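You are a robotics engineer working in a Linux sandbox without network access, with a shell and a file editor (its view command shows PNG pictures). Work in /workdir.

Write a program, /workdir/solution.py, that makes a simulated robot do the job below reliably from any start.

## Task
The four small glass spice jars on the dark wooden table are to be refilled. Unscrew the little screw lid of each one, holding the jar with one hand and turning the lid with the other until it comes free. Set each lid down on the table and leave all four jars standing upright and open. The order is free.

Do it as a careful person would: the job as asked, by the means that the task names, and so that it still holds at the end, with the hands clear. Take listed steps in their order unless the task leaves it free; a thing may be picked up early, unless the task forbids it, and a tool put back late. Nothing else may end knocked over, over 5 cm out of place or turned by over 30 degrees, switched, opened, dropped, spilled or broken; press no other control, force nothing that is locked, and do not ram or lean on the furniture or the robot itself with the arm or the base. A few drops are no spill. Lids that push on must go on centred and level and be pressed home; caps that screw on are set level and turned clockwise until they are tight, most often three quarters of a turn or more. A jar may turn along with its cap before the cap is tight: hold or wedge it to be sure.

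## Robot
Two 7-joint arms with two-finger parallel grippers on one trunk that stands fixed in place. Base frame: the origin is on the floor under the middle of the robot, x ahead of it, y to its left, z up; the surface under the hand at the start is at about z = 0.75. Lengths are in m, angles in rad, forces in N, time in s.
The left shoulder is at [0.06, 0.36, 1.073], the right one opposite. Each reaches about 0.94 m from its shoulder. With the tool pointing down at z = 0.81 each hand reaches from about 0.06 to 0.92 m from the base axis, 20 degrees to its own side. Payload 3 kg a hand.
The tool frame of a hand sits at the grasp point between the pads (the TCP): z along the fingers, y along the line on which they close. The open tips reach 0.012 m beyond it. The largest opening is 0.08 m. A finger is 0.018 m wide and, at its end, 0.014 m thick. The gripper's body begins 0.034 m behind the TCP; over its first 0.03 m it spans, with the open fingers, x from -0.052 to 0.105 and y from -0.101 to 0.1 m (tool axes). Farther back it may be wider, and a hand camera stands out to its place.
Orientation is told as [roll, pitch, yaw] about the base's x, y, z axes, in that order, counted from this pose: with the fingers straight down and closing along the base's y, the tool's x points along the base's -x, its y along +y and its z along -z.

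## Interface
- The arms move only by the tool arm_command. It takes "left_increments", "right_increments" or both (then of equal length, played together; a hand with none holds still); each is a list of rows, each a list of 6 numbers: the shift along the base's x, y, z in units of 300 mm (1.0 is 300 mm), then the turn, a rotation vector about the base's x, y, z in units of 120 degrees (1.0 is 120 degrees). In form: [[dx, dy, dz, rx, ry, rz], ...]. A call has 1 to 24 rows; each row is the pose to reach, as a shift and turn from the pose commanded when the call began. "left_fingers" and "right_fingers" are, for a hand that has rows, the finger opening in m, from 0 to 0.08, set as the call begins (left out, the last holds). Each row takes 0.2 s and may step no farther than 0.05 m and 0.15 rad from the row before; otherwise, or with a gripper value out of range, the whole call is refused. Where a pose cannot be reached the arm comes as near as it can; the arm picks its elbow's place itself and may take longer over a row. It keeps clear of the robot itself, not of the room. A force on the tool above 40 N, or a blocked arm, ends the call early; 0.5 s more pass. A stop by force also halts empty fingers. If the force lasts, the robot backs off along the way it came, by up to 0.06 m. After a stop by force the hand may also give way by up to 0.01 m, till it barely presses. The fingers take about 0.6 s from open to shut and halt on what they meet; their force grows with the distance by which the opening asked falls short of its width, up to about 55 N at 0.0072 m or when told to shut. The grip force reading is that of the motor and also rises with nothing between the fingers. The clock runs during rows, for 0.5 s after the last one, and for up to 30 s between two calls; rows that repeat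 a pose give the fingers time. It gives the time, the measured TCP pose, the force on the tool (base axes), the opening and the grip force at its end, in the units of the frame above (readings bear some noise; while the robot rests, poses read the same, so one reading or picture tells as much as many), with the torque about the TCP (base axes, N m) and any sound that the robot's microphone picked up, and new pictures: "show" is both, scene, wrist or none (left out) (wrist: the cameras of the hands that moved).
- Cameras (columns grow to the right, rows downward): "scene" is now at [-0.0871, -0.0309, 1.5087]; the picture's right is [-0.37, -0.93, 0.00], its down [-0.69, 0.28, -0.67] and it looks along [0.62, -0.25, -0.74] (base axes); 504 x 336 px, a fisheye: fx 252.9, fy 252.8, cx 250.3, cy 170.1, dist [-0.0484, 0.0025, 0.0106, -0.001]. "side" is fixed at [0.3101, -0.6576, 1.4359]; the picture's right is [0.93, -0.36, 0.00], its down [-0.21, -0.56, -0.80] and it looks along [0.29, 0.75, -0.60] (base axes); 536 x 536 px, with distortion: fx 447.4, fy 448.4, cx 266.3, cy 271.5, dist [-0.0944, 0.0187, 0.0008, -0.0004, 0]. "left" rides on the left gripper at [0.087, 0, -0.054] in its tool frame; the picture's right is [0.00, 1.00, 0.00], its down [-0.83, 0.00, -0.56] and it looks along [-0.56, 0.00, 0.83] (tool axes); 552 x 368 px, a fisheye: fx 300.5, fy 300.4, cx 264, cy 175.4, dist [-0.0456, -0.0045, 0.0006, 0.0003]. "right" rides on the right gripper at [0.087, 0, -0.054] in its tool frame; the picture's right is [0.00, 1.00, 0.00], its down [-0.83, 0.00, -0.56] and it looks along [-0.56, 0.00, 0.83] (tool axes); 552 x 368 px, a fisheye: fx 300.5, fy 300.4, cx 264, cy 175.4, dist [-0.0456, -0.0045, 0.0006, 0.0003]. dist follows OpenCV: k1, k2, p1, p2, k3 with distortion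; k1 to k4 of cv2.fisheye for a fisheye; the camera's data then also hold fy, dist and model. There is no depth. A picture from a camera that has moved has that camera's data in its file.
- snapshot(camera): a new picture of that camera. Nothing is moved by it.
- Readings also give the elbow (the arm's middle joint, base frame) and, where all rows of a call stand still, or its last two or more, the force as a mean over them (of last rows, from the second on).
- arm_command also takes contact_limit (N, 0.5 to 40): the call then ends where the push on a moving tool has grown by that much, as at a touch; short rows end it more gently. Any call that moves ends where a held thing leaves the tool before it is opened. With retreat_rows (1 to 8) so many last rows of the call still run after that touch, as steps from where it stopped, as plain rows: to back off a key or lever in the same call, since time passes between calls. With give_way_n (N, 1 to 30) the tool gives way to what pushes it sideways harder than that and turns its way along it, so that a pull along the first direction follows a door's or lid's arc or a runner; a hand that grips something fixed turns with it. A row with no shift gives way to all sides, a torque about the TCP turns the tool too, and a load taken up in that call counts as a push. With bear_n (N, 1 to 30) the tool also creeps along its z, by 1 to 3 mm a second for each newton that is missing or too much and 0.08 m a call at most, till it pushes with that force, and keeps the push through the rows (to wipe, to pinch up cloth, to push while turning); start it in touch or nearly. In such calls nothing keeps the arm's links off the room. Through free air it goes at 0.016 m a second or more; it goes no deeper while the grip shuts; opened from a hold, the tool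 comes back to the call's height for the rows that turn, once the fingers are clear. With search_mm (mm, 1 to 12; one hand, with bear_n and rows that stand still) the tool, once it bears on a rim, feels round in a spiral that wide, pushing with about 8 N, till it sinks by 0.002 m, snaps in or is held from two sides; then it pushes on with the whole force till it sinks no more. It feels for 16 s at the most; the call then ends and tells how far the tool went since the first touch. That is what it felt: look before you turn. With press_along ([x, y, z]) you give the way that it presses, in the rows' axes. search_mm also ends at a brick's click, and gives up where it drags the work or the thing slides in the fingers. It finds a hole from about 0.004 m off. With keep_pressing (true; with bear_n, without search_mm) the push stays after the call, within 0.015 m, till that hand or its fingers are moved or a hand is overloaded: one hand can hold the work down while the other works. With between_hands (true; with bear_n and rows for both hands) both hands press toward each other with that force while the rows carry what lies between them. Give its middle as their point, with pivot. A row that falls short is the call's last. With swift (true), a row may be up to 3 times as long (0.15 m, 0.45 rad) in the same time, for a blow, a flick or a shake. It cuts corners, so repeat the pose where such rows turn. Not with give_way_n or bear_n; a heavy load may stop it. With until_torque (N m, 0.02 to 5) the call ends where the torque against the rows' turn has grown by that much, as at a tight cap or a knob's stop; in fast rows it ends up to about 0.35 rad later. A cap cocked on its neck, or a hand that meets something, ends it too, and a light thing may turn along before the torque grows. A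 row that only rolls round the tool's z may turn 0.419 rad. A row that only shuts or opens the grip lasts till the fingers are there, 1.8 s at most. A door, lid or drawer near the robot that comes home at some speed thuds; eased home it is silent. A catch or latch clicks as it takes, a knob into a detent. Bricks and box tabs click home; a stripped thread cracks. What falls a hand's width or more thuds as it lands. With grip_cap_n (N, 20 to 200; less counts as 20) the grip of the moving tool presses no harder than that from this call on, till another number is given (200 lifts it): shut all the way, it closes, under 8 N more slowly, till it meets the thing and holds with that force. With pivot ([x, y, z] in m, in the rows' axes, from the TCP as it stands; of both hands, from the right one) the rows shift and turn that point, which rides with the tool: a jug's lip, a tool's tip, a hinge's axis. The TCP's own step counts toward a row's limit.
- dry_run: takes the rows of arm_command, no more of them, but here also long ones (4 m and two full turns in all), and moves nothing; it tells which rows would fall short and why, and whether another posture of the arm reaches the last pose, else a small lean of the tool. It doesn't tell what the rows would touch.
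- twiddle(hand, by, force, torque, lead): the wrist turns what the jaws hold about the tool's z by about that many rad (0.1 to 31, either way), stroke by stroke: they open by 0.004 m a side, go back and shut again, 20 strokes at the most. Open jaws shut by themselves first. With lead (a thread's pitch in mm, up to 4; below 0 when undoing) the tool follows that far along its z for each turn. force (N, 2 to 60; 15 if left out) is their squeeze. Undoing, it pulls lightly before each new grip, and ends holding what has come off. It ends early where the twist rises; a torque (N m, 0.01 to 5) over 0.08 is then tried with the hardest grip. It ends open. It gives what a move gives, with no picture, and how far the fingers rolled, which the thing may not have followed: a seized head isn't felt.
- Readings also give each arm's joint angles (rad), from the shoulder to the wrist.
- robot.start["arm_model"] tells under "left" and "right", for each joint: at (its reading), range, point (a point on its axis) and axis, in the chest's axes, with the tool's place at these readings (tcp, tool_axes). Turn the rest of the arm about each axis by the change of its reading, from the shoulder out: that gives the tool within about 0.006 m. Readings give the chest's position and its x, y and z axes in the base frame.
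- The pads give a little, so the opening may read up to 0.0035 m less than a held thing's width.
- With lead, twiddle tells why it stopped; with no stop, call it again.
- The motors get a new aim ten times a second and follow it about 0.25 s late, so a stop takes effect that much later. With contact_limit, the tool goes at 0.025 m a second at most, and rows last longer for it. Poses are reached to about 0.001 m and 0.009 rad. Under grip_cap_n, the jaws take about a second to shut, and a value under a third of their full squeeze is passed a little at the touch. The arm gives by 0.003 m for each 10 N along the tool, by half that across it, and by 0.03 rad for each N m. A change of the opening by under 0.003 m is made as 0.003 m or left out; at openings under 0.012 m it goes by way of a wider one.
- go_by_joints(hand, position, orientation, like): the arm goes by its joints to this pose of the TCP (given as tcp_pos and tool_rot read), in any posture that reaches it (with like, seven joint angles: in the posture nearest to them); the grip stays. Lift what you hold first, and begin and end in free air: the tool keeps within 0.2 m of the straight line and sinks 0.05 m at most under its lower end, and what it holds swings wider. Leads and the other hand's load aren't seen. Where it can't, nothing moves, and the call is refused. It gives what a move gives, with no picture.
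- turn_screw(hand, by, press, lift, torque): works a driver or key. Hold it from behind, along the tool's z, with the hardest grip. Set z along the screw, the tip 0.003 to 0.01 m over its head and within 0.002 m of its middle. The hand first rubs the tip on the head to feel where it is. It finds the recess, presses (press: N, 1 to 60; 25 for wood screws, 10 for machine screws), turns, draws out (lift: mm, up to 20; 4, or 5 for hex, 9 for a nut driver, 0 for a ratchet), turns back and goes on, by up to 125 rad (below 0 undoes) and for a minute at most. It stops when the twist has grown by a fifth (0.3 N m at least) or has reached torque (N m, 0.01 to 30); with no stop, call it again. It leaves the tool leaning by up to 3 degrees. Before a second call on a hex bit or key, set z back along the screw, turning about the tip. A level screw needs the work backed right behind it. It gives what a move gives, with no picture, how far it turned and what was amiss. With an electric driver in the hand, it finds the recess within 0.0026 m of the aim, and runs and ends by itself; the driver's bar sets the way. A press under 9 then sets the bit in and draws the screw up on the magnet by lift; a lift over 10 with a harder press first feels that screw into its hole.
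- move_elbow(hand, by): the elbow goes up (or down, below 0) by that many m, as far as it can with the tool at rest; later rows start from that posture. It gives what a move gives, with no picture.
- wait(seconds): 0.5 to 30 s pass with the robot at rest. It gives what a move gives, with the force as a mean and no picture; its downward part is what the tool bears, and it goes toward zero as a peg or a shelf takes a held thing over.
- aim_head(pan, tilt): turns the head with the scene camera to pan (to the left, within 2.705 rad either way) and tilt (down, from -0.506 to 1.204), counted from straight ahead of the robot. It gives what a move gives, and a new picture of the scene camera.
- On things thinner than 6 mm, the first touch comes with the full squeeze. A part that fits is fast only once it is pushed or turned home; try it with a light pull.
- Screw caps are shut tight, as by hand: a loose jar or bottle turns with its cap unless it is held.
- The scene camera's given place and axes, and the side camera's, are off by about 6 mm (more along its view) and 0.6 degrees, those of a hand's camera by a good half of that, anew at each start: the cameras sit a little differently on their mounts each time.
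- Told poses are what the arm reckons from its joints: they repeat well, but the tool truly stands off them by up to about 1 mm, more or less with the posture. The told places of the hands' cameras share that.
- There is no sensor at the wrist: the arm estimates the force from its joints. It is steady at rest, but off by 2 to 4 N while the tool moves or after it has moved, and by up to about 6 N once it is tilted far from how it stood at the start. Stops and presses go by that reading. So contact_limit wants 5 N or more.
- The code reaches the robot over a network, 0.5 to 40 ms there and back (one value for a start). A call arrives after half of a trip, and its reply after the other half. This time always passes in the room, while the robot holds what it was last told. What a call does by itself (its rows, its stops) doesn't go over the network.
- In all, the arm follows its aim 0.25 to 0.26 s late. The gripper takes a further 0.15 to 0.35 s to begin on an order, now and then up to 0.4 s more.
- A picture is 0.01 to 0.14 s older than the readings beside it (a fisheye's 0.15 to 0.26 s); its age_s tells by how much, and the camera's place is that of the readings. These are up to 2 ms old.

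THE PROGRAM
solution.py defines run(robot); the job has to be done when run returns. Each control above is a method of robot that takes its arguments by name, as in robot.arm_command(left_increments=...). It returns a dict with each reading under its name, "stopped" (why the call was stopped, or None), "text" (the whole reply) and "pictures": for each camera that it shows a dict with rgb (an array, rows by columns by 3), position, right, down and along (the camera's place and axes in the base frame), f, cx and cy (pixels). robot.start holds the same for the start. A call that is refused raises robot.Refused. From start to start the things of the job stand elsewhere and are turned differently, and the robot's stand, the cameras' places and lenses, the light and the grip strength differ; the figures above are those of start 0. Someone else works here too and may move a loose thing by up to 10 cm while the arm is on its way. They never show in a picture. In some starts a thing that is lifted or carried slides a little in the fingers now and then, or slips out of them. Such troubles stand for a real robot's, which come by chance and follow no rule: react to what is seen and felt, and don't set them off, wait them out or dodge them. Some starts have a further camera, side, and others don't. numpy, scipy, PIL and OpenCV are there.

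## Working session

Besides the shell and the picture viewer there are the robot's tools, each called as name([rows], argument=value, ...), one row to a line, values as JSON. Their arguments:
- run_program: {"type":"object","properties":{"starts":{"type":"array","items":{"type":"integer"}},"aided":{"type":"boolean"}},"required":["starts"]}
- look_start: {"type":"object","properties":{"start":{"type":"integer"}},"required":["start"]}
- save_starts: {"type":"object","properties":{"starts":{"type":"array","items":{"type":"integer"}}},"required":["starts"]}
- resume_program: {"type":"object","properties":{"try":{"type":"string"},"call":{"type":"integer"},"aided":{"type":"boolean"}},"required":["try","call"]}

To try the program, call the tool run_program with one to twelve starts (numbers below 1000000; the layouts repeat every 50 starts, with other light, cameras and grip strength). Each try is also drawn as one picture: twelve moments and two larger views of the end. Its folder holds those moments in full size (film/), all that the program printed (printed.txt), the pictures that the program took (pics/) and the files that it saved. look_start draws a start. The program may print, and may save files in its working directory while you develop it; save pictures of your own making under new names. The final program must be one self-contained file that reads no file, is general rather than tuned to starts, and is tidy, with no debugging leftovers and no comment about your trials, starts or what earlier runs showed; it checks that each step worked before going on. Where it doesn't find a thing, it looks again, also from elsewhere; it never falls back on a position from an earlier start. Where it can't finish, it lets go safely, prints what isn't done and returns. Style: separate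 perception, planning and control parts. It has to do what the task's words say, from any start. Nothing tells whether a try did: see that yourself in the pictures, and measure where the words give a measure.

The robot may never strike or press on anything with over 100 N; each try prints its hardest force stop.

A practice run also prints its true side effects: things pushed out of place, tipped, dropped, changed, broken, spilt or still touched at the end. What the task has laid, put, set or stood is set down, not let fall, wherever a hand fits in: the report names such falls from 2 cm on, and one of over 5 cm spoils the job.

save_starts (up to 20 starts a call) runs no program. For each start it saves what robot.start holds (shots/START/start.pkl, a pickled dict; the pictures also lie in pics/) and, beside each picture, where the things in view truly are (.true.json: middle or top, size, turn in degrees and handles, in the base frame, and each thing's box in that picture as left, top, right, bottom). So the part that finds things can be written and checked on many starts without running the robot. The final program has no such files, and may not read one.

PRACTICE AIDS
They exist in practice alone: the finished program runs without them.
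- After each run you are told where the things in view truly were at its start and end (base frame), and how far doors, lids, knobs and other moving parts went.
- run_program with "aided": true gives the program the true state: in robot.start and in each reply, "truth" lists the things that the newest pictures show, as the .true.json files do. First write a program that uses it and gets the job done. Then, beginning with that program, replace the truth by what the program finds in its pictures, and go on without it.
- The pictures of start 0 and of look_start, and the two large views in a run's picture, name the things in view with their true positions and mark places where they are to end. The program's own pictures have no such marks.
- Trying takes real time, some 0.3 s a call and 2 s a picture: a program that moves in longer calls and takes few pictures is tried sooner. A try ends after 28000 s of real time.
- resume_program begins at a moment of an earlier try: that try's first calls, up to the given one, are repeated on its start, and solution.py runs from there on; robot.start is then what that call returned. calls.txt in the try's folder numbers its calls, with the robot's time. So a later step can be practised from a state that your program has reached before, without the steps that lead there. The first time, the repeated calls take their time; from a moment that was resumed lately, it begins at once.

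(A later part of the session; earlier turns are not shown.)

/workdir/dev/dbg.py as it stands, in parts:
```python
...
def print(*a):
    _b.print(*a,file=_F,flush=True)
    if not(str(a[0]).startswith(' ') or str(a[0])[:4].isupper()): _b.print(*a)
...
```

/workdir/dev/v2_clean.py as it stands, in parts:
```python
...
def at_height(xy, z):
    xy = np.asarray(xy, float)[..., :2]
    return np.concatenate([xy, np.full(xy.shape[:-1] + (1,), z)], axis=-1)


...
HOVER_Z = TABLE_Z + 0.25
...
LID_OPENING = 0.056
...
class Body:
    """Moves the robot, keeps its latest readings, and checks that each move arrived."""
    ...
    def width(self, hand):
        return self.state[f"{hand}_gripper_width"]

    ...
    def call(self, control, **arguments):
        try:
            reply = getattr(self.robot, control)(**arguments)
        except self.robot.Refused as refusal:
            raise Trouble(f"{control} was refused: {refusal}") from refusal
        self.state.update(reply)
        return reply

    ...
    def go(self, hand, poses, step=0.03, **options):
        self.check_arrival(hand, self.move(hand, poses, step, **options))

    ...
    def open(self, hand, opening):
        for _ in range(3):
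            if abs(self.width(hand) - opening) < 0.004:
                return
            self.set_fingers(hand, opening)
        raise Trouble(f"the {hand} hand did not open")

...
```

```bash
cd /workdir/dev; cat p7_job.py; cat p5_plan.py
```

```text
# ======================================================================================
# The job
# ======================================================================================

class Job:
    """Looks at the table, does one thing, and looks again, until nothing is left to do."""

    REST = {hand: (np.array([0.4, 0.33 * SIDE[hand], 1.23]), attitude(-18.0 * SIDE[hand])) for hand in HANDS}
    LOOKOUTS = {hand: [(np.array([0.42, 0.12 * side, 1.1]), attitude(35.0 * side)),
                       (np.array([0.58, 0.25 * side, 1.12]), attitude(-90.0 * side))] for hand, side in SIDE.items()}
    MOST_ROUNDS = 40
    MOST_FAILURES = 5
    MOST_STROKES = 12

    def __init__(self, robot):
        self.body = Body(robot)
        self.calibration = Calibration()
        self.inventory = Inventory()
        self.table = self.planner = None

    # ---- looking ----

    def view(self, camera):
        spheres = self.body.spheres()
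        above_jars = spheres[spheres[:, 2] + spheres[:, 3] > JAR_TOP]
        return View(camera, self.body.picture(camera), above_jars, self.calibration.errors[camera])

    def room(self):
        jars, lids = ([thing.place for thing in self.inventory.of(*kinds)] for kinds in ([SHUT_JAR, OPEN_JAR], [LID]))
        return Room(self.table, jars, lids, NO_SPHERES)

    def tour(self, hand, poses, look):
        """Take a hand to those of the poses that are free, look from each, and bring it back to rest."""
        room = self.planner.with_other_at_rest(self.room(), hand)
        try:
            for pose in poses:
                if self.planner.can_follow(hand, self.body.joints(hand), [pose], room):
                    self.body.go(hand, [pose], 0.04)
                    self.body.settle()
                    look()
        finally:
            self.rest(hand)

    def survey(self):
        """Find what is on the table, with both hands at rest; if something is missed, from other places too."""
        def take_stock():
            self.inventory.update(find_things(views, self.table, self.calibration.tolerance()), self.calibration)

        for hand in HANDS:
            if not np.allclose(self.body.pose(hand)[0], self.REST[hand][0], atol=0.01):
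                self.rest(hand)
        self.body.settle()
        views = [self.view(camera) for camera in HANDS + ("scene",)]
        self.table = self.table or Table(views)
        self.table.follow_pumpkin(views[-1])
        take_stock()
        for hand in HANDS:
            if not self.inventory.all_seen():
                persistently(self.tour, hand, self.LOOKOUTS[hand], lambda: views.append(self.view(hand)))
                take_stock()

    def sight(self, hand, thing, tolerance):
        sighting = sight_again(self.view(hand), thing.kind.top, thing.place, tolerance)
        if sighting is None:
            raise Trouble(f"the {hand} camera does not show {thing}")
        return sighting

    def look_closer(self, hand, thing):
        """Check with a hand's camera that a thing is still at its place, and note the place more exactly."""
        self.body.settle()
        if not thing.lid_may_sit_askew():
            thing.place = self.sight(hand, thing, 0.012).place()
        elif fit_jar([self.view(hand)], thing.place, 0.004)[1] < 0.48:
            raise Trouble(f"the {hand} camera does not show the glass of {thing}")

    def calibrate(self, hand):
        """Look at one shut jar from several sides, which tells how the hand's camera sits on its mount."""
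        jars = [jar for jar in self.inventory.of(SHUT_JAR) if jar.track]
        if not jars:
            raise Trouble("no shut jar is in sight")
        jar = min(jars, key=lambda jar: distance(jar.place, [0.5, 0.1 * SIDE[hand]]) + jar.failures)
        poses = [(at_height(jar.place, JAR_TOP + 0.12), attitude(heading * SIDE[hand])) for heading in (20, -50, -120)]
        with self.counting_failures(jar):
            self.tour(hand, poses, lambda: jar.track.append(self.sight(hand, jar, 0.018)))
        self.calibration.learn([jar.track for jar in jars])

    # ---- acting ----

    def rest(self, hand):
        persistently(self.body.swing, hand, self.REST[hand], self.planner.resting[hand])

    @contextlib.contextmanager
    def at_work(self, reach, opening):
        """Bring a hand over its work; afterwards, whatever happened, let go and take it back to rest."""
        hand = reach.hand
        try:
            self.body.open(hand, opening)
            self.body.swing(hand, reach.poses[0], reach.postures[0])
            yield hand
        finally:
            self.body.let_go(hand)
            position, axes = self.body.aims[hand]
            if position[2] < HOVER_Z - 0.01:
                persistently(self.body.go, hand, [(at_height(position, HOVER_Z), axes)], 0.02)
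            self.rest(hand)

    def open_jar(self, jar, plan):
        with self.at_work(plan.holder, HOLD_OPENING) as holder:
            self.hold_jar(holder, jar, plan.heading)
            with self.at_work(plan.turner, LID_OPENING) as turner:
                jar.lid_in_doubt = True
                self.unscrew(turner, jar.place, plan.heading)
                self.lay_lid_down(turner, plan.reserved)
                jar.kind, jar.lid_in_doubt = OPEN_JAR, False
                self.inventory.things.append(Thing(LID, self.body.pose(turner)[0][:2], set_down=True))

    def hold_jar(self, hand, jar, heading):
        (above, axes), _, _ = hold_poses(jar.place, heading)
        self.body.go(hand, [(at_height(above, JAR_TOP + 0.075), axes)])
        for stage in (1, 2):
            self.look_closer(hand, jar)
            self.body.feel_way(hand, [hold_poses(jar.place, heading)[stage]])
        self.body.grip(hand, JAR_RADIUS)
        if not jar.lid_may_sit_askew():
            self.look_closer(hand, jar)

    def unscrew(self, hand, xy, heading):
        """Turn the lid stroke by stroke, until a light pull lifts it."""
        _, above, begin, end = turn_poses(xy, heading)
        self.body.go(hand, [above], 0.02)
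        self.body.feel_way(hand, [begin])
        for stroke in range(self.MOST_STROKES):
            self.body.grip(hand, LID_RADIUS)
            if stroke == 0 and self.lid_lifts(hand):
                return
            self.body.go(hand, [(end[0] + 0.0012 * UP, end[1])])
            if not self.body.holds(OTHER[hand], JAR_RADIUS):
                raise Trouble("the jar is no longer held")
            if self.lid_lifts(hand):
                return
            self.body.open(hand, LID_OPENING)
            self.body.go(hand, [begin])
        raise Trouble("the lid did not come free")

    def lid_lifts(self, hand):
        """Pull lightly on the lid, and a little farther if it follows. If the thread holds it back, ease off."""
        position, axes = self.body.aims[hand]

        def height_and_tension():
            return np.array([self.body.pose(hand)[0][2], (self.body.force(OTHER[hand]) - self.body.force(hand))[2] / 2])

        before = height_and_tension()
        for pull in (0.005, 0.008):
            self.body.go(hand, [(position + pull * UP, axes)], 0.002)
            rise, tension = height_and_tension() - before
            self.body.check_load(hand, LID)
            if rise < pull - 0.0025 or tension > 3.2:
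                self.body.go(hand, [(position, axes)])
                return False
        return True

    def lay_lid_down(self, hand, reserved):
        """Take the freed lid to a place on the table; if it can't be set down there, to another."""
        holder = OTHER[hand]
        room = self.room().beside(self.body.arms[holder], self.body.joints(holder), 2 * JAR_RADIUS)
        with self.body.carrying(hand, LID):
            for _ in range(3):
                way = self.planner.lid_way(hand, self.body.joints(hand), room, reserved)
                if way is None:
                    break
                try:
                    self.body.go(hand, way[:1], 0.008)
                    self.body.go(hand, way[1:2], 0.02)
                    self.body.feel_way(hand, way[2:])
                    self.body.set_down(hand, LID)
                    return
                except Trouble:
                    self.body.check_load(hand, LID)
                    room.lids.append(way[-1][0][:2])
            raise Trouble("there is no place for the lid")

    def transfer(self, thing, plan):
        with self.at_work(plan.reach, LID_OPENING) as hand:
            self.take_from_above(hand, thing, plan.reach.poses[0][1])
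            thing.moves.append(plan)
            thing.moved_at = self.body.state["time"]
            try:
                self.carry(hand, thing.kind, plan)
            finally:
                thing.place = self.body.pose(hand)[0][:2]
            thing.set_down = True

    def take_from_above(self, hand, thing, axes):
        camera_dip = max(-axes[2, 0], 0.0)
        self.body.go(hand, [(at_height(thing.place, thing.kind.grip_z + 0.11 - 0.06 * camera_dip), axes)], 0.02)
        self.look_closer(hand, thing)
        self.body.feel_way(hand, [(at_height(thing.place, thing.kind.grip_z + rise), axes) for rise in (0.04, 0.0)])
        self.body.grip(hand, thing.kind.grip_radius)

    def carry(self, hand, kind, plan):
        """Carry a load along its route, resting it now and then. If it has slid, it stays there to be taken anew."""
        axes, z = plan.reach.poses[0][1], kind.grip_z + plan.lift
        legs = np.array_split(plan.route[1:], 1 + (len(plan.route) - 2) // 6 if plan.lift == LOW_LIFT else 1)
        with self.body.carrying(hand, kind):
            for leg in legs:
                self.body.go(hand, [(at_height(self.body.aims[hand][0], z), axes)], 0.005)
                self.body.go(hand, [(at_height(xy, z), axes) for xy in leg], 0.012)
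                if self.body.set_down(hand, kind) > 0.004:
                    return

    # ---- deciding ----

    @staticmethod
    @contextlib.contextmanager
    def counting_failures(thing):
        thing.failures += 1
        yield
        thing.failures = 0

    def carry_out(self, thing, plan):
        with self.counting_failures(thing):
            (self.open_jar if isinstance(plan, Opening) else self.transfer)(thing, plan)

    def attempt(self, step, *arguments):
        """Do a step and look at the table afresh. Tells whether the step went through."""
        try:
            step(*arguments)
            return True
        except Trouble as trouble:
            print(f"Looking again, because {trouble}.")
            return False
        finally:
            self.survey()

    def prepare(self):
        for hand in HANDS:
            persistently(self.body.go, hand, [self.REST[hand]], 0.04)
        self.body.call("aim_head", pan=0.0, tilt=0.85)
        self.planner = Planner(self.body.arms, {hand: self.body.joints(hand) for hand in HANDS})
        self.survey()
        for hand in HANDS:
            any(self.attempt(self.calibrate, hand) for _ in range(3))

    def work(self):
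        self.prepare()
        for _ in range(self.MOST_ROUNDS):
            things = [thing for thing in self.inventory.things if thing.track and thing.failures < self.MOST_FAILURES]
            step = next(self.planner.steps(things, self.room()), None)
            if step is None:
                break
            self.attempt(self.carry_out, *step)

    def shortfalls(self):
        """What the latest survey shows as not done."""
        for kind, things in ((SHUT_JAR, "jars"), (LID, "lids")):
            if self.inventory.missing(kind):
                yield f"{self.inventory.missing(kind)} of the {things} could not be found"
        for thing in self.inventory.things:
            if not thing.track:
                yield f"{thing} is no longer seen"
            elif thing.kind is SHUT_JAR:
                yield f"{thing} has not been opened"
            elif thing.is_away():
                yield f"{thing} has not been put back"
            elif thing.kind is LID and not thing.set_down:
                yield f"{thing} lies where it fell"


def run(robot):
    job = Job(robot)
    try:
        job.work()
    except Trouble as trouble:
        print(f"Stopped, because {trouble}.")
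    shortfalls = "; ".join(job.shortfalls())
    print(f"Not done: {shortfalls}." if shortfalls else "All four jars stand open, and their lids lie on the table.")
# ======================================================================================
# Planning
# ======================================================================================

HOVER_Z = TABLE_Z + 0.25
HOLD_Z = TABLE_Z + 0.063
HOLD_OPENING = 0.07
HOLD_STANDOFF = 0.035
LID_OPENING = 0.056
LID_CARRY_Z = JAR_TOP + 0.033
LOW_LIFT, LIFT_OVER_LIDS, LIFT_OVER_JARS = 0.007, 0.032, 0.125
STROKE = 80.0
NO_SPHERES = np.empty((0, 4))


def padded(spheres):
    """Spheres with a safety margin: a small one on the hand, a larger one on the arm's links."""
    radii = spheres[..., 3:]
    return np.concatenate([spheres[..., :3], radii + np.maximum(0.35 * (radii - 0.015), 0.002)], axis=-1)


def shifted_to(spheres, places, lift=0.0):
    """Copies (place, sphere, xyzr) of spheres, shifted from the origin to each of the places."""
    return spheres + np.pad(at_height(places, lift), ((0, 0), (0, 1)))[:, None]


def gaps_between(spheres, others):
    a, b = spheres[..., :3], others[..., :3]
    squares = (a ** 2).sum(-1)[..., None] + (b ** 2).sum(-1)[..., None, :] - 2 * a @ np.swapaxes(b, -1, -2)
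    return np.sqrt(np.abs(squares)) - spheres[..., 3:] - others[..., None, :, 3]


def gaps_to_posts(spheres, posts):
    """Gaps (..., sphere, post) to upright cylinders (x, y, radius, top) that stand on the table."""
    aside = distance(spheres[..., None, :], posts) - posts[:, 2]
    above = spheres[..., 2:3] - posts[:, 3]
    return np.hypot(aside.clip(0), above.clip(0)) - spheres[..., 3:]


def as_posts(places, top):
    return np.array([[x, y, JAR_RADIUS + 0.006, top + 0.004] for x, y in places]).reshape(-1, 4)


@dataclass
class Room:
    """Everything that an arm has to keep clear of."""
    table: Table
    jars: list
    lids: list
    robot: np.ndarray

    HALF_WIDTH = 0.68
    HEAD_MAST = np.array([[-0.12, 0.0, 0.1, 1.7]])

    def without(self, place):
        return replace(self, jars=[xy for xy in self.jars if xy is not place],
                       lids=[xy for xy in self.lids if xy is not place])

    def beside(self, arm, joints, opening=FULL_OPENING):
        return replace(self, robot=padded(arm.spheres(joints, opening)[0]))

    def clearance(self, spheres):
        """The least gap between each set of spheres and the things on the table."""
        spheres = padded(spheres)
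        posts = np.vstack([as_posts(self.jars, JAR_TOP), as_posts(self.lids, LAID_LID_TOP),
                           self.table.pumpkin + [0, 0, 0.012, 0.01], self.HEAD_MAST])
        from_crates = self.table.from_crates[self.table.grid.index(spheres)] - 0.015
        to_crates = np.hypot(from_crates.clip(0), (spheres[..., 2] - CRATE_TOP).clip(0)) - spheres[..., 3]
< truncated lines 345-407 >
...HOLD_Z, HOLD_STANDOFF), (HOLD_Z, 0.002))]


def turn_poses(xy, heading):
    """High and close above the lid, and on it as a stroke begins and ends, leaning away from the holder."""
    begin, end = (attitude(heading + 180.0 + sweep, 18.0) for sweep in (-STROKE / 2, STROKE / 2))
    grip = at_height(xy, JAR_TOP - 0.003)
    away = direction(heading)
    return [(at_height(xy, HOVER_Z) + 0.04 * away, begin), (grip + 0.05 * UP + 0.015 * away, begin),
            (grip, begin), (grip, end)]


def shortest_routes(grid, cost, start):
    """For each cell that can be reached from a place, the cell before it on the cheapest route."""
    first = tuple(int(i) for i in grid.index(start))
    before, frontier = {}, [(0.0, first, None)]
    steps = [(i, j, np.hypot(i, j)) for i in (-1, 0, 1) for j in (-1, 0, 1) if i or j]
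    while frontier:
        spent, cell, source = heapq.heappop(frontier)
        if cell in before:
            continue
        before[cell] = source
        for i, j, length in steps:
            near = (cell[0] + i, cell[1] + j)
            inside = 0 <= near[0] < grid.shape[0] and 0 <= near[1] < grid.shape[1]
            if inside and near not in before and np.isfinite(cost[near]):
                heapq.heappush(frontier, (spent + length * cost[near], near, cell))
    return before


class Passage:
    """The routes between the things that are open to a hand with its load, from where it takes the load."""

    RANGE = 0.6
    LOAD_FOOT = np.column_stack([at_height((JAR_RADIUS - 0.003) * ring(8), TABLE_Z + 0.004), np.full(8, 0.004)])

    def __init__(self, thing, axes, lift, room):
        self.start, self.axes, self.lift, self.room = thing.place, axes, lift, room
        self.shape = np.vstack([place_hand(thing.kind.grip_z * UP, axes, LID_OPENING), self.LOAD_FOOT])

    def gaps(self, places, lift=0.0):
        return self.room.clearance(shifted_to(self.shape, places, lift))

    def _map(self):
        grid = Grid.around(self.start, self.RANGE, 0.01)
        over_table = self.room.table.may_carry(grid.points, 0.01, -0.01)
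        gaps = np.full(grid.shape, -1.0)
        gaps[over_table] = self.gaps(grid.points[over_table], self.lift)
        passable = gaps >= np.clip(gaps[grid.index(self.start)], -0.02, 0.002)
        cost = 1 + 400 * (0.025 - gaps).clip(0) + 400 * self.room.nearness_to_edge(grid.points, 0.06)
        return grid, shortest_routes(grid, np.where(passable, cost, np.inf), self.start)

    def route(self, target):
        """The places on the way to a target, or None."""
        grid, before = self._map
        cells = [tuple(int(i) for i in grid.index(target))]
        if distance(target, self.start) > self.RANGE or cells[0] not in before:
            return None
        while before[cells[-1]]:
            cells.append(before[cells[-1]])
        return [self.start] + [grid.points[cell] for cell in cells[-3:0:-2]] + [target]


def in_the_way(places, top, reserved):
    """Whether a thing at each of these places would stand where the arms or their loads have to go later."""
    return gaps_to_posts(reserved, as_posts(places, top)).min(0, initial=1.0) < 0.01


def lid_place_cost(places, start, room, reserved):
    """A lid is best set down close by, with bare table around it, and out of the way."""
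    return (distance(places, start) + 2 * room.nearness_to_edge(places, 0.15) + room.nearness_to_crates(places, 0.16)
            + 0.5 * in_the_way(places, LAID_LID_TOP, reserved))


class Planner:
    """Finds ways for the arms from their resting postures."""

    def __init__(self, arms, resting):
        self.arms, self.resting = arms, resting

    @staticmethod
    def awkwardness(xy):
        """How far places lie outside the patch where both arms work with ease."""
        return np.linalg.norm((np.abs(xy - np.array([0.52, 0.0])) - [0.08, 0.17]).clip(0), axis=-1)

    def with_other_at_rest(self, room, hand):
        return room.beside(self.arms[OTHER[hand]], self.resting[OTHER[hand]])

    def can_take_pose(self, hand, position, axes):
        arm = self.arms[hand]
        return bool((arm.margin(arm.postures(position, axes, samples=48)) > 0.15).any())

    def can_swing(self, hand, start, end, room):
        return room.admits(self.arms[hand], np.linspace(start, end, 24))

    def can_follow(self, hand, joints, poses, room):
        """Whether the arm can go on from a posture straight through the poses, and from there back to rest."""
        arm = self.arms[hand]
        (position,), (axes,) = arm.tool(joints)
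        (path,), (keeps_up,) = arm.follow(joints, along([(position, axes)] + poses))
        return bool(keeps_up and arm.margin(path).min() > 0.1 and room.admits(arm, path, LID_OPENING)
                    and self.can_swing(hand, path[-1], self.resting[hand], room))

    def reach(self, hand, poses, room, opening):
        """The most natural posture from which the arm follows the poses, or None."""
        arm = self.arms[hand]
        starts = arm.postures(*poses[0], samples=48)
        starts = starts[arm.margin(starts) > 0.15]
        if not len(starts):
            return None
        paths, keeps_up = arm.follow(starts, poses[:1] + along(poses))
        margins = arm.margin(paths).min(1)
        effort = np.linalg.norm(starts - self.resting[hand], axis=1) - 3 * np.minimum(margins, 0.5)
        for k in np.argsort(effort):
            if (keeps_up[k] and margins[k] > 0.15 and room.admits(arm, paths[k], opening)
                    and self.can_swing(hand, self.resting[hand], starts[k], room)):
                return Reach(hand, poses, paths[k])
        return None

    def swept(self, reach, opening):
        """The low spheres that an arm passes through on its way."""
        spheres = self.arms[reach.hand].spheres(reach.postures, opening)[:, Arm.MOVING].reshape(-1, 4)
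        return padded(spheres[spheres[:, 2] - spheres[:, 3] < JAR_TOP + 0.03])

    def openings(self, jar, room):
        """Ways to open a jar where it stands, the best first."""
        around = room.without(jar)
        choices = []
        for heading in np.arange(-150.0, 151.0, 10.0):
            hands = [place_hand(*pose, HOLD_OPENING) for pose in hold_poses(jar, heading)[1:]]
            hands += [place_hand(*pose, LID_OPENING) for pose in along(turn_poses(jar, heading)[1:])]
            gap = around.clearance(np.vstack(hands))
            for hand in HANDS:
                if gap > 0 and -SIDE[hand] * heading >= -30:
                    awkward = abs(heading + 75 * SIDE[hand]) / 90 - SIDE[hand] * jar[1]
                    choices.append((awkward - 40 * min(gap, 0.025), hand, heading))
        for _, hand, heading in sorted(choices):
            holder = self.reach(hand, hold_poses(jar, heading), self.with_other_at_rest(around, hand), HOLD_OPENING)
            if holder is None:
                continue
            held = around.beside(self.arms[hand], holder.postures[-1], 2 * JAR_RADIUS)
            turner = self.reach(OTHER[hand], turn_poses(jar, heading), held, LID_OPENING)
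            with_slack = replace(room, robot=held.robot + [0, 0, 0, 0.004])
            if turner and self.lid_way(turner.hand, turner.postures[-1], with_slack, NO_SPHERES):
                swept = np.vstack([self.swept(holder, FULL_OPENING), self.swept(turner, FULL_OPENING)])
                yield Opening(heading, holder, turner, swept, NO_SPHERES)

    def lid_way(self, hand, joints, room, reserved):
        """Poses that take a freed lid up, across and down to a nearby place on the table, or None."""
        (start,), (axes,) = self.arms[hand].tool(joints)
        places = room.spots(0.02, 0.05, 0.045)
        places = places[distance(places, start) < 0.35]
        cost = lid_place_cost(places, start, room, reserved)
        choices = []
        for sweep in (0.0, -0.7, -1.4, 0.7):
            turned = turn(2, sweep) @ axes
            hands = shifted_to(place_hand(LAID_LID_TOP * UP, turned, LID_OPENING), places)
            free = (room.clearance(hands) > 0.006) & (gaps_between(hands, room.robot).min((1, 2), initial=1.0) > 0.01)
            choices += [(cost[k] + 0.02 * abs(sweep), k, turned, free) for k in np.flatnonzero(free)]
        for _, k, turned, untried in sorted(choices, key=lambda choice: choice[0]):
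            if untried[k]:
                untried &= distance(places, places[k]) > 0.03
                poses = [(at_height(start, LID_CARRY_Z), axes)]
                poses += [(at_height(places[k], z), turned) for z in (LID_CARRY_Z, LAID_LID_TOP + 0.012, HOVER_Z)]
                if self.can_take_pose(hand, *poses[2]) and self.can_follow(hand, joints, poses, room):
                    return poses[:3]
        return None

    def transfers(self, thing, room, lift, targets, costs, suits=lambda target: True):
        """Ways to take a thing from above and carry it to a target that suits, the best first; one for each grip."""
        around, grip_z = room.without(thing.place), thing.kind.grip_z
        grip = at_height(thing.place, grip_z)
        choices = []
        for heading, lean in itertools.product(np.arange(-180.0, 180.0, 20.0), thing.kind.leans):
            passage = Passage(thing, attitude(heading, lean), lift, around)
            gap = around.clearance(place_hand(grip, passage.axes, LID_OPENING))
            for hand in HANDS:
                if gap > 0 and self.can_take_pose(hand, grip, passage.axes):
                    gaps = passage.gaps(targets)
                    awkward = abs(heading) / 120 + abs(lean) / 50 + 2 * distance(grip, self.arms[hand].shoulder)
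                    total = costs + awkward - 60 * min(gap, 0.02) - 40 * np.minimum(gaps, 0.02)
                    choices += [(total[k], hand, passage, targets[k]) for k in np.flatnonzero(gaps > 0.001)]
        tries_left = {(hand, passage): 4 for _, hand, passage, _ in choices}
        for _, hand, passage, target in sorted(choices, key=lambda choice: choice[0]):
            if not tries_left[hand, passage] or not self.can_take_pose(hand, at_height(target, grip_z), passage.axes):
                continue
            route = suits(tuple(target)) and passage.route(target)
            if route:
                ends = [[at_height(xy, z) for z in (HOVER_Z, grip_z + LOW_LIFT)] for xy in (grip, target)]
                way = ends[0] + [at_height(xy, grip_z + lift) for xy in route] + ends[1][::-1]
                reach = self.reach(hand, [(position, passage.axes) for position in way],
                                   self.with_other_at_rest(around, hand), 2 * LID_RADIUS)
                tries_left[hand, passage] = 0 if reach else tries_left[hand, passage] - 1
                if reach:
                    swept = np.vstack([self.swept(reach, LID_OPENING), *shifted_to(passage.LOAD_FOOT, route)])
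                    yield Transfer(route, lift, reach, swept)

    def ways_into_the_clear(self, jar, room, lift, reserved):
        """Ways to move a jar to where it can be opened without hindering the others; best so near that it may stay."""
        around = room.without(jar.place)
        nearby = jar.home + 0.03 * ring(12)
        places = np.vstack([nearby[around.has_room(nearby, 0.045, 0.035)], around.spots(0.04, 0.07, 0.07)])
        places = places[distance(places, jar.place) > 0.02]
        cost = (distance(places, jar.place) + 3 * self.awkwardness(places) + in_the_way(places, JAR_TOP, reserved)
                + 0.4 * (distance(places, jar.home) > IN_PLACE))

        @functools.cache
        def can_be_opened(target):
            tried = target + np.vstack([[0.0, 0.0], 0.008 * ring(3)])
            return all(any(self.openings(xy, replace(around, jars=around.jars + [xy]))) for xy in tried)

        return self.transfers(jar, room, lift, places, 5 * cost, can_be_opened)

    def ways_home(self, jar, room, lift, reserved):
        """Ways to put a jar back where it stood, or as near to there as is safe."""
        places = Grid.around(jar.home, 0.028, 0.007).points.reshape(-1, 2)
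        places = places[(distance(places, jar.home) < 0.03) & room.table.may_carry(places, 0.025)]
        cost = (distance(places, jar.home) + 2 * room.nearness_to_edge(places, 0.045)
                + 0.01 * in_the_way(places, JAR_TOP, reserved))
        return self.transfers(jar, room, lift, places, 30 * cost)

    def ways_aside(self, lid, room, lift, reserved):
        """Ways to take up a loose lid and set it down out of the way."""
        places = room.without(lid.place).spots(0.02, 0.05, 0.045)
        return self.transfers(lid, room, lift, places, 5 * lid_place_cost(places, lid.place, room, reserved))

    def steps(self, things, room):
        """What can be done now, as (thing, plan), the most pressing first.

        Fallen lids are cleared up first. Jars are moved before any is opened, and put back after all are open,
        the last one first. For a thing on which a plan has failed, another is chosen.
        """
        def choose(plans, thing):
            return [None, *itertools.islice(plans, 2 * thing.failures + 1)][-1]

        def reserved_by_others(thing):
            ahead = [plan.swept for jar, plan in openings.items() if plan and jar is not thing]
            back = [move.swept for jar in away if jar is not thing or jar.kind is SHUT_JAR for move in jar.moves]
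            return np.vstack([NO_SPHERES] + ahead + back)

        def moves(loads, ways, lifts):
            for lift, thing in itertools.product(lifts, loads):
                plan = choose(ways(thing, room, lift, reserved_by_others(thing)), thing)
                if plan:
                    yield thing, plan

        shut = sorted((thing for thing in things if thing.kind is SHUT_JAR), key=lambda t: -self.awkwardness(t.place))
        away = sorted((thing for thing in things if thing.is_away()), key=lambda thing: -thing.moved_at)
        fallen = [thing for thing in things if thing.kind is LID and not thing.set_down]
        openings = {jar: choose(self.openings(jar.place, room), jar) for jar in shut if jar.failures < 2}
        hemmed_in = [jar for jar in shut if not openings.get(jar)]
        yield from moves(fallen, self.ways_aside, [LOW_LIFT, LIFT_OVER_LIDS])
        yield from moves(hemmed_in, self.ways_into_the_clear, [LOW_LIFT])
        for jar, plan in openings.items():
            if plan:
                yield jar, replace(plan, reserved=reserved_by_others(jar))
        yield from moves(hemmed_in, self.ways_into_the_clear, [LIFT_OVER_LIDS, LIFT_OVER_JARS])
        returning = [jar for jar in away if jar.kind is OPEN_JAR]
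        yield from moves(returning, self.ways_home, [LOW_LIFT])
        hindering = [thing for thing in things if thing.kind is LID and not thing.moves
                     and in_the_way([thing.place], LAID_LID_TOP, reserved_by_others(thing)).any()]
        yield from moves(hindering, self.ways_aside, [LOW_LIFT])
        yield from moves(returning, self.ways_home, [LIFT_OVER_LIDS, LIFT_OVER_JARS])
```

View /workdir/runs/026_start520/film.png

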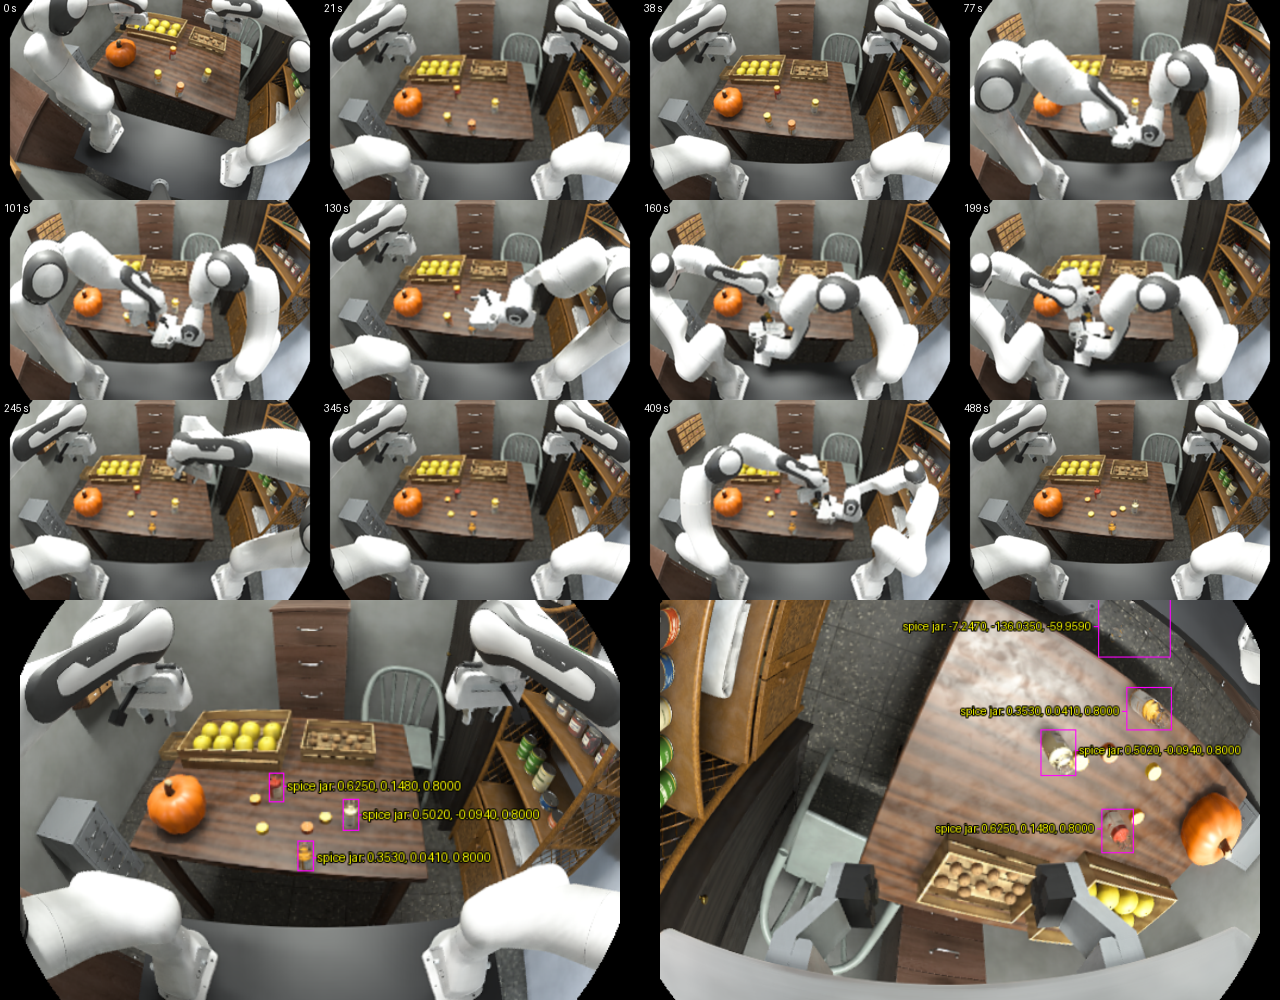

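```bash
cd /workdir/runs/026_start520; awk '{ if (NR>=75 && NR<=160) print substr($0,1,230) }' calls.txt; ls pics | tr '\n' ' '
```

```text
75 106.2 s arm_command
76 107.6 s arm_command
77 109.6 s arm_command
78 114.3 s arm_command
79 117.0 s arm_command
80 118.1 s arm_command
81 119.5 s arm_command
82 122.4 s arm_command
83 125.0 s go_by_joints
84 126.4 s arm_command
85 127.5 s arm_command
86 130.0 s arm_command
87 134.4 s go_by_joints
88 135.4 s wait
89 135.5 s snapshot
90 135.5 s snapshot
91 135.5 s snapshot
92 138.3 s arm_command
93 141.6 s go_by_joints
94 142.7 s arm_command
95 143.7 s wait
96 143.7 s snapshot
97 148.9 s arm_command
98 149.9 s wait
99 149.9 s snapshot
100 151.7 s arm_command
101 153.3 s arm_command
102 154.3 s wait
103 154.3 s snapshot
104 158.5 s go_by_joints
105 160.3 s arm_command
106 162.9 s arm_command
107 164.4 s arm_command
108 165.6 s arm_command
109 166.3 s arm_command
110 169.0 s arm_command
111 170.1 s arm_command
112 170.8 s arm_command
113 171.8 s arm_command
114 174.5 s arm_command
115 176.5 s arm_command
116 179.3 s arm_command
117 180.4 s arm_command
118 181.1 s arm_command
119 182.2 s arm_command
120 185.0 s arm_command
121 186.6 s arm_command
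122 189.4 s arm_command
123 190.5 s arm_command
124 191.3 s arm_command
125 192.4 s arm_command
126 195.1 s arm_command
127 196.8 s arm_command
128 199.5 s arm_command
129 200.6 s arm_command
130 201.5 s arm_command
131 202.9 s arm_command
132 204.2 s arm_command
133 209.0 s arm_command
134 211.7 s arm_command
135 212.8 s arm_command
136 213.9 s arm_command
137 216.8 s arm_command
138 220.4 s go_by_joints
139 222.0 s arm_command
140 223.2 s arm_command
141 225.7 s arm_command
142 229.0 s go_by_joints
143 230.1 s wait
144 230.1 s snapshot
145 230.1 s snapshot
146 230.1 s snapshot
147 233.3 s arm_command
148 234.3 s wait
149 234.3 s snapshot
150 238.3 s arm_command
151 239.3 s wait
152 239.3 s snapshot
153 241.6 s go_by_joints
154 245.2 s arm_command
155 246.3 s wait
156 246.3 s snapshot
157 250.2 s arm_command
158 251.2 s wait
159 251.2 s snapshot
160 253.6 s go_by_joints
000_left.json 000_left.png 000_right.json 000_right.png 000_scene.json 000_scene.png 000_side.json 000_side.png 003_scene.json 003_scene.png 005_left.json 005_left.png 006_right.json 006_right.png 007_scene.json 007_scene.png 010_left.json 010_left.png 014_left.json 014_left.png 017_left.json 017_left.png 021_left.json 021_left.png 022_right.json 022_right.png 023_scene.json 023_scene.png 026_right.json 026_right.png 030_right.json 030_right.png 033_right.json 033_right.png 037_left.json 037_left.png 038_right.json 038_right.png 039_scene.json 039_scene.png 045_right.json 045_right.png 049_right.json 049_right.png 054_right.json 054_right.png 107_left.json 107_left.png 108_right.json 108_right.png 109_scene.json 109_scene.png 115_right.json 115_right.png 118_right.json 118_right.png 123_right.json 123_right.png 171_left.json 171_left.png 172_right.json 172_right.png 173_scene.json 173_scene.png 176_left.json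 176_left.png 179_left.json 179_left.png 184_right.json 184_right.png 187_right.json 187_right.png 194_right.json 194_right.png 197_right.json 197_right.png 201_right.json 201_right.png 247_left.json 247_left.png 248_right.json 248_right.png 249_scene.json 249_scene.png 252_left.json 252_left.png 255_left.json 255_left.png 259_right.json 259_right.png 263_right.json 263_right.png 269_right.json 269_right.png 272_right.json 272_right.png 277_right.json 277_right.png 321_left.json 321_left.png 322_right.json 322_right.png 323_scene.json 323_scene.png 326_left.json 326_left.png 329_left.json 329_left.png 333_right.json 333_right.png 336_right.json 336_right.png 
```

```bash
cd /workdir/dev; cat e8.py; cat build.sh; cat dbg.py
```

```text
def run(robot):
    b=Body(robot)
    print([b.joints(h).tolist() for h in HANDS])
cd /workdir/dev; cat p[0-9]_*.py $1 > ../solution.py; python3 -c "import ast;ast.parse(open('/workdir/solution.py').read())"; wc -l ../solution.py


# ---- development logging only ----
import pickle as _pk
_LOG=[]
import builtins as _b
_F=open('trace.txt','w')
def print(*a):
    _b.print(*a,file=_F,flush=True)
    if not(str(a[0]).startswith(' ') or str(a[0])[:4].isupper()): _b.print(*a)
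_call=Body.call
def _r(a,n=4): return np.round(np.array(a,float),n).tolist()
def _logged(self,control,**a):
    rep=_call(self,control,**a)
    if control=='snapshot':
        _LOG.append(dict(tag=_TAG[-1],pictures=rep['pictures'],truth=rep.get('truth'),state={k:v for k,v in self.state.items() if k not in('pictures','truth','text')}))
        if rep.get('truth') and a['camera']=='scene': print('    truth',[(t['name'][0],t['centre'],t['tilt']) for t in rep['truth'] if t['name'] in('lid','spice jar')])
        return rep
    if control=='wait': return rep
    h=a.get('hand') or ('left' if 'left_increments' in a else 'right'); s=self.state; o=OTHER[h]
    print(f"    t={s['time']:.1f} {_TAG[-1]} {control[:3]} {h[0]} p={s[h+'_tcp_pos']} F={s[h+'_force']} Tz={s[h+'_ft_torque'][2]} w={s[h+'_gripper_width']} oF={s[o+'_force']} ow={s[o+'_gripper_width']}",rep.get('stopped') or '',[l for l in rep['text'].split('\n') if 'sound' in l or 'hear' in l or 'short' in l] or '')
    return rep
Body.call=_logged
_TAG=['-']
def _wrap(name,before=None,after=None):
    f=getattr(Job,name)
    def g(self,*a,**k):
        _TAG.append(name)
        if before: print(name.upper(),before(self,*a))
        try: r=f(self,*a,**k)
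        finally: _TAG.pop()
        if after: print(name.upper(),after(self,r,*a))
        return r
    setattr(Job,name,g)
_wrap('survey',after=lambda s,r,*a:f"t={s.body.state['time']:.0f} P{_r(s.table.pumpkin[:,:3],2)} "+' '.join(f"{t.kind.name[0].upper()}{_r(t.place,3)}{len(t.track)}:{clarity(t.track):.2f}" for t in s.inventory.things))
_wrap('sight',after=lambda s,r,h,t,*a:f"{h} {t.kind.name} {_r(r.place())} d={_r(1000*(r.place()-t.place),1)} q={r.quality:.2f}")
_wrap('open_jar',before=lambda s,j,p:f"{_r(j.place,3)} holder {p.holder.hand} {p.heading}")
_wrap('transfer',before=lambda s,j,p:f"{p.reach.hand} {j.kind.name} lift {p.lift} {_r(p.route[0],3)} -> {_r(p.route[-1],3)} z-axis {_r(p.reach.poses[0][1][:,2],2)}")
_wrap('lid_lifts',after=lambda s,r,*a:r)
for _n in ('hold_jar','unscrew','lay_lid_down','calibrate','rest','carry'): _wrap(_n)
_run=run
def run(robot):
    try: _run(robot)
    finally:
        _pk.dump(_LOG,open('log.pkl','wb')); _F.close()
```

```bash
cd /workdir/runs/026_start520; python3 -c "
from PIL import Image
fs=['pics/115_right.png','pics/118_right.png','pics/123_right.png','pics/171_left.png','pics/172_right.png','pics/173_scene.png']
W=Image.new('RGB',(552*3,368*2))
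for i,f in enumerate(fs): W.paste(Image.open(f),((i%3)*552,(i//3)*368))
W.save('/workdir/dev/t.png')"
cd /workdir/dev; cat > e8.py <<'EOF'

def run(robot):
    from PIL import Image
    b=Body(robot)
    n=[0]
    def show(tag,rep=None):
        s=b.state
        r=b.call("snapshot",camera="right"); r2=b.call("snapshot",camera="side")
        tr={tuple(t['centre']):t['tilt'] for t in (r.get('truth') or [])+(r2.get('truth') or []) if t['name']=='spice jar'}
        print(tag,'t',s['time'],'p',s['right_tcp_pos'],s['right_tool_rot'],'F',s['right_force'],'w',s['right_gripper_width'],tr, rep and [l for l in rep['text'].split('\n') if 'sound' in l or 'hear' in l or 'short' in l])
    show('start')
    hand='right'
    b.open(hand,b.width(hand)+0.006); show('open1')
    b.open(hand,LID_OPENING); show('open2')
    position,axes=b.aims[hand]
    b.go(hand,[(at_height(position,HOVER_Z),axes)],0.02); show('lifted')
EOF
sh build.sh e8.py
```

```text
1602 ../solution.py
```

View /workdir/dev/t.png

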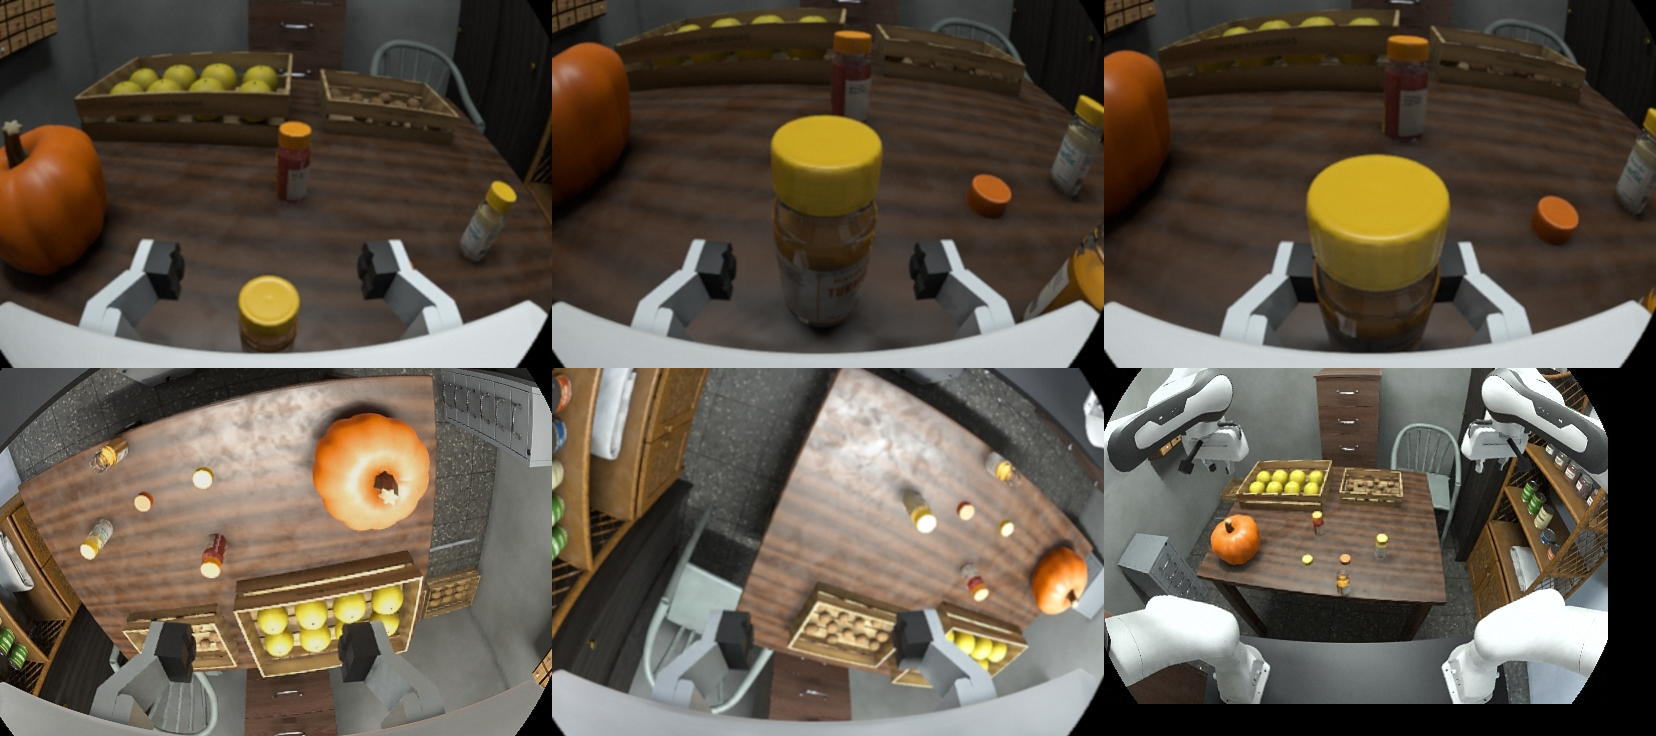

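resume_program(try="026_start520", call=138, aided=true)

```text
start 520: the program ran to its end; ended at 226 s after 11 calls; force stops 0; side effects: spice jar broken; spilled 37 ml or g; something was spilt; picture: runs/027_start520/film.png
truly, at the start (base frame, m): spice jar middle [0.353, 0.042, 0.8], turned 37.0 degrees; spice jar middle [0.401, 0.18, 0.8], turned -45.0 degrees; spice jar middle [0.623, 0.147, 0.8], turned 21.0 degrees; spice jar middle [0.503, -0.093, 0.8], turned 178.0 degrees; pumpkin middle [0.532, 0.479, 0.837], turned -96.0 degrees; lid middle [0.503, -0.093, 0.844], turned 178.0 degrees; lid middle [0.623, 0.147, 0.844], turned 21.0 degrees; lid middle [0.401, 0.18, 0.844], turned -45.0 degrees; walnut middle [0.819, -0.136, 0.771], turned 174.0 degrees; walnut middle [0.828, -0.054, 0.772], turned -103.0 degrees; walnut middle [0.826, -0.184, 0.771], turned 24.0 degrees; lid middle [0.353, 0.042, 0.844], turned 37.0 degrees; quince middle [0.869, 0.392, 0.797], turned -60.0 degrees; walnut middle [0.859, -0.11, 0.771], turned 23.0 degrees; quince middle [0.859, 0.298, 0.797], turned -162.0 degrees; walnut middle [0.853, -0.015, 0.771], turned -84.0 degrees
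truly, at the end (base frame, m): spice jar middle [0.353, 0.041, 0.8], turned 38.0 degrees; spice jar middle [0.312, 0.271, 0.721], turned 132.0 degrees; spice jar middle [0.623, 0.147, 0.8], turned 21.0 degrees; spice jar middle [0.503, -0.093, 0.8], turned 178.0 degrees; lid middle [0.477, 0.18, 0.759], turned -83.0 degrees; lid middle [0.623, 0.147, 0.844], turned 21.0 degrees; lid middle [0.48, 0.038, 0.759], turned -40.0 degrees; lid middle [0.503, -0.093, 0.844], turned 178.0 degrees; pumpkin middle [0.532, 0.479, 0.837], turned -96.0 degrees
start t 220.4 p [0.4009, 0.1807, 0.8131] [0.035, 1.536, -3.108] F [-2.6, 1.3, 1.5] w 0.0416 {(0.353, 0.041, 0.8): 0, (0.401, 0.181, 0.8): 2, (0.623, 0.147, 0.8): 0, (0.503, -0.093, 0.8): 0} None
open1 t 221.9 p [0.4009, 0.1808, 0.8131] [0.037, 1.536, -3.107] F [-2.6, 1.8, 0.5] w 0.0475 {(0.353, 0.041, 0.8): 0, (0.399, 0.183, 0.8): 2, (0.623, 0.147, 0.8): 0, (0.503, -0.093, 0.8): 0} None
open2 t 223.1 p [0.4009, 0.1807, 0.813] [0.038, 1.538, -3.103] F [-2.2, 1.7, 0.2] w 0.0557 {(0.353, 0.041, 0.8): 0, (0.398, 0.187, 0.8): 2, (0.623, 0.147, 0.8): 0, (0.503, -0.093, 0.8): 0} None
lifted t 225.6 p [0.4009, 0.1807, 0.9999] [0.051, 1.536, -3.091] F [-1.5, 0.9, 0.9] w 0.0557 {(0.353, 0.041, 0.8): 0, (0.318, 0.266, 0.737): 170, (0.623, 0.147, 0.8): 0, (0.503, -0.093, 0.8): 0, (0.315, 0.268, 0.729): 174} None
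```

```bash
cd /workdir/runs/027_start520; ls pics film; python3 -c "
from PIL import Image
import glob
fs=sorted(glob.glob('pics/*right.png'))[-4:]
print(fs)
W=Image.new('RGB',(828*2,552*2))
for i,f in enumerate(fs): W.paste(Image.open(f).crop((126,184,402,368)).resize((828,552),Image.LANCZOS),((i%2)*828,(i//2)*552))
W.point(lambda v:int(255*(v/255)**0.6)).save('/workdir/dev/t.png')"
```

```text
film:
00_0s.png
01_17s.png
02_33s.png
03_54s.png
04_71s.png
05_90s.png
06_101s.png
07_122s.png
08_149s.png
09_179s.png
10_199s.png
11_226s.png

pics:
168_right.json
168_right.png
169_side.json
169_side.png
171_right.json
171_right.png
172_side.json
172_side.png
175_right.json
175_right.png
176_side.json
176_side.png
178_right.json
178_right.png
179_side.json
179_side.png
['pics/168_right.png', 'pics/171_right.png', 'pics/175_right.png', 'pics/178_right.png']
```

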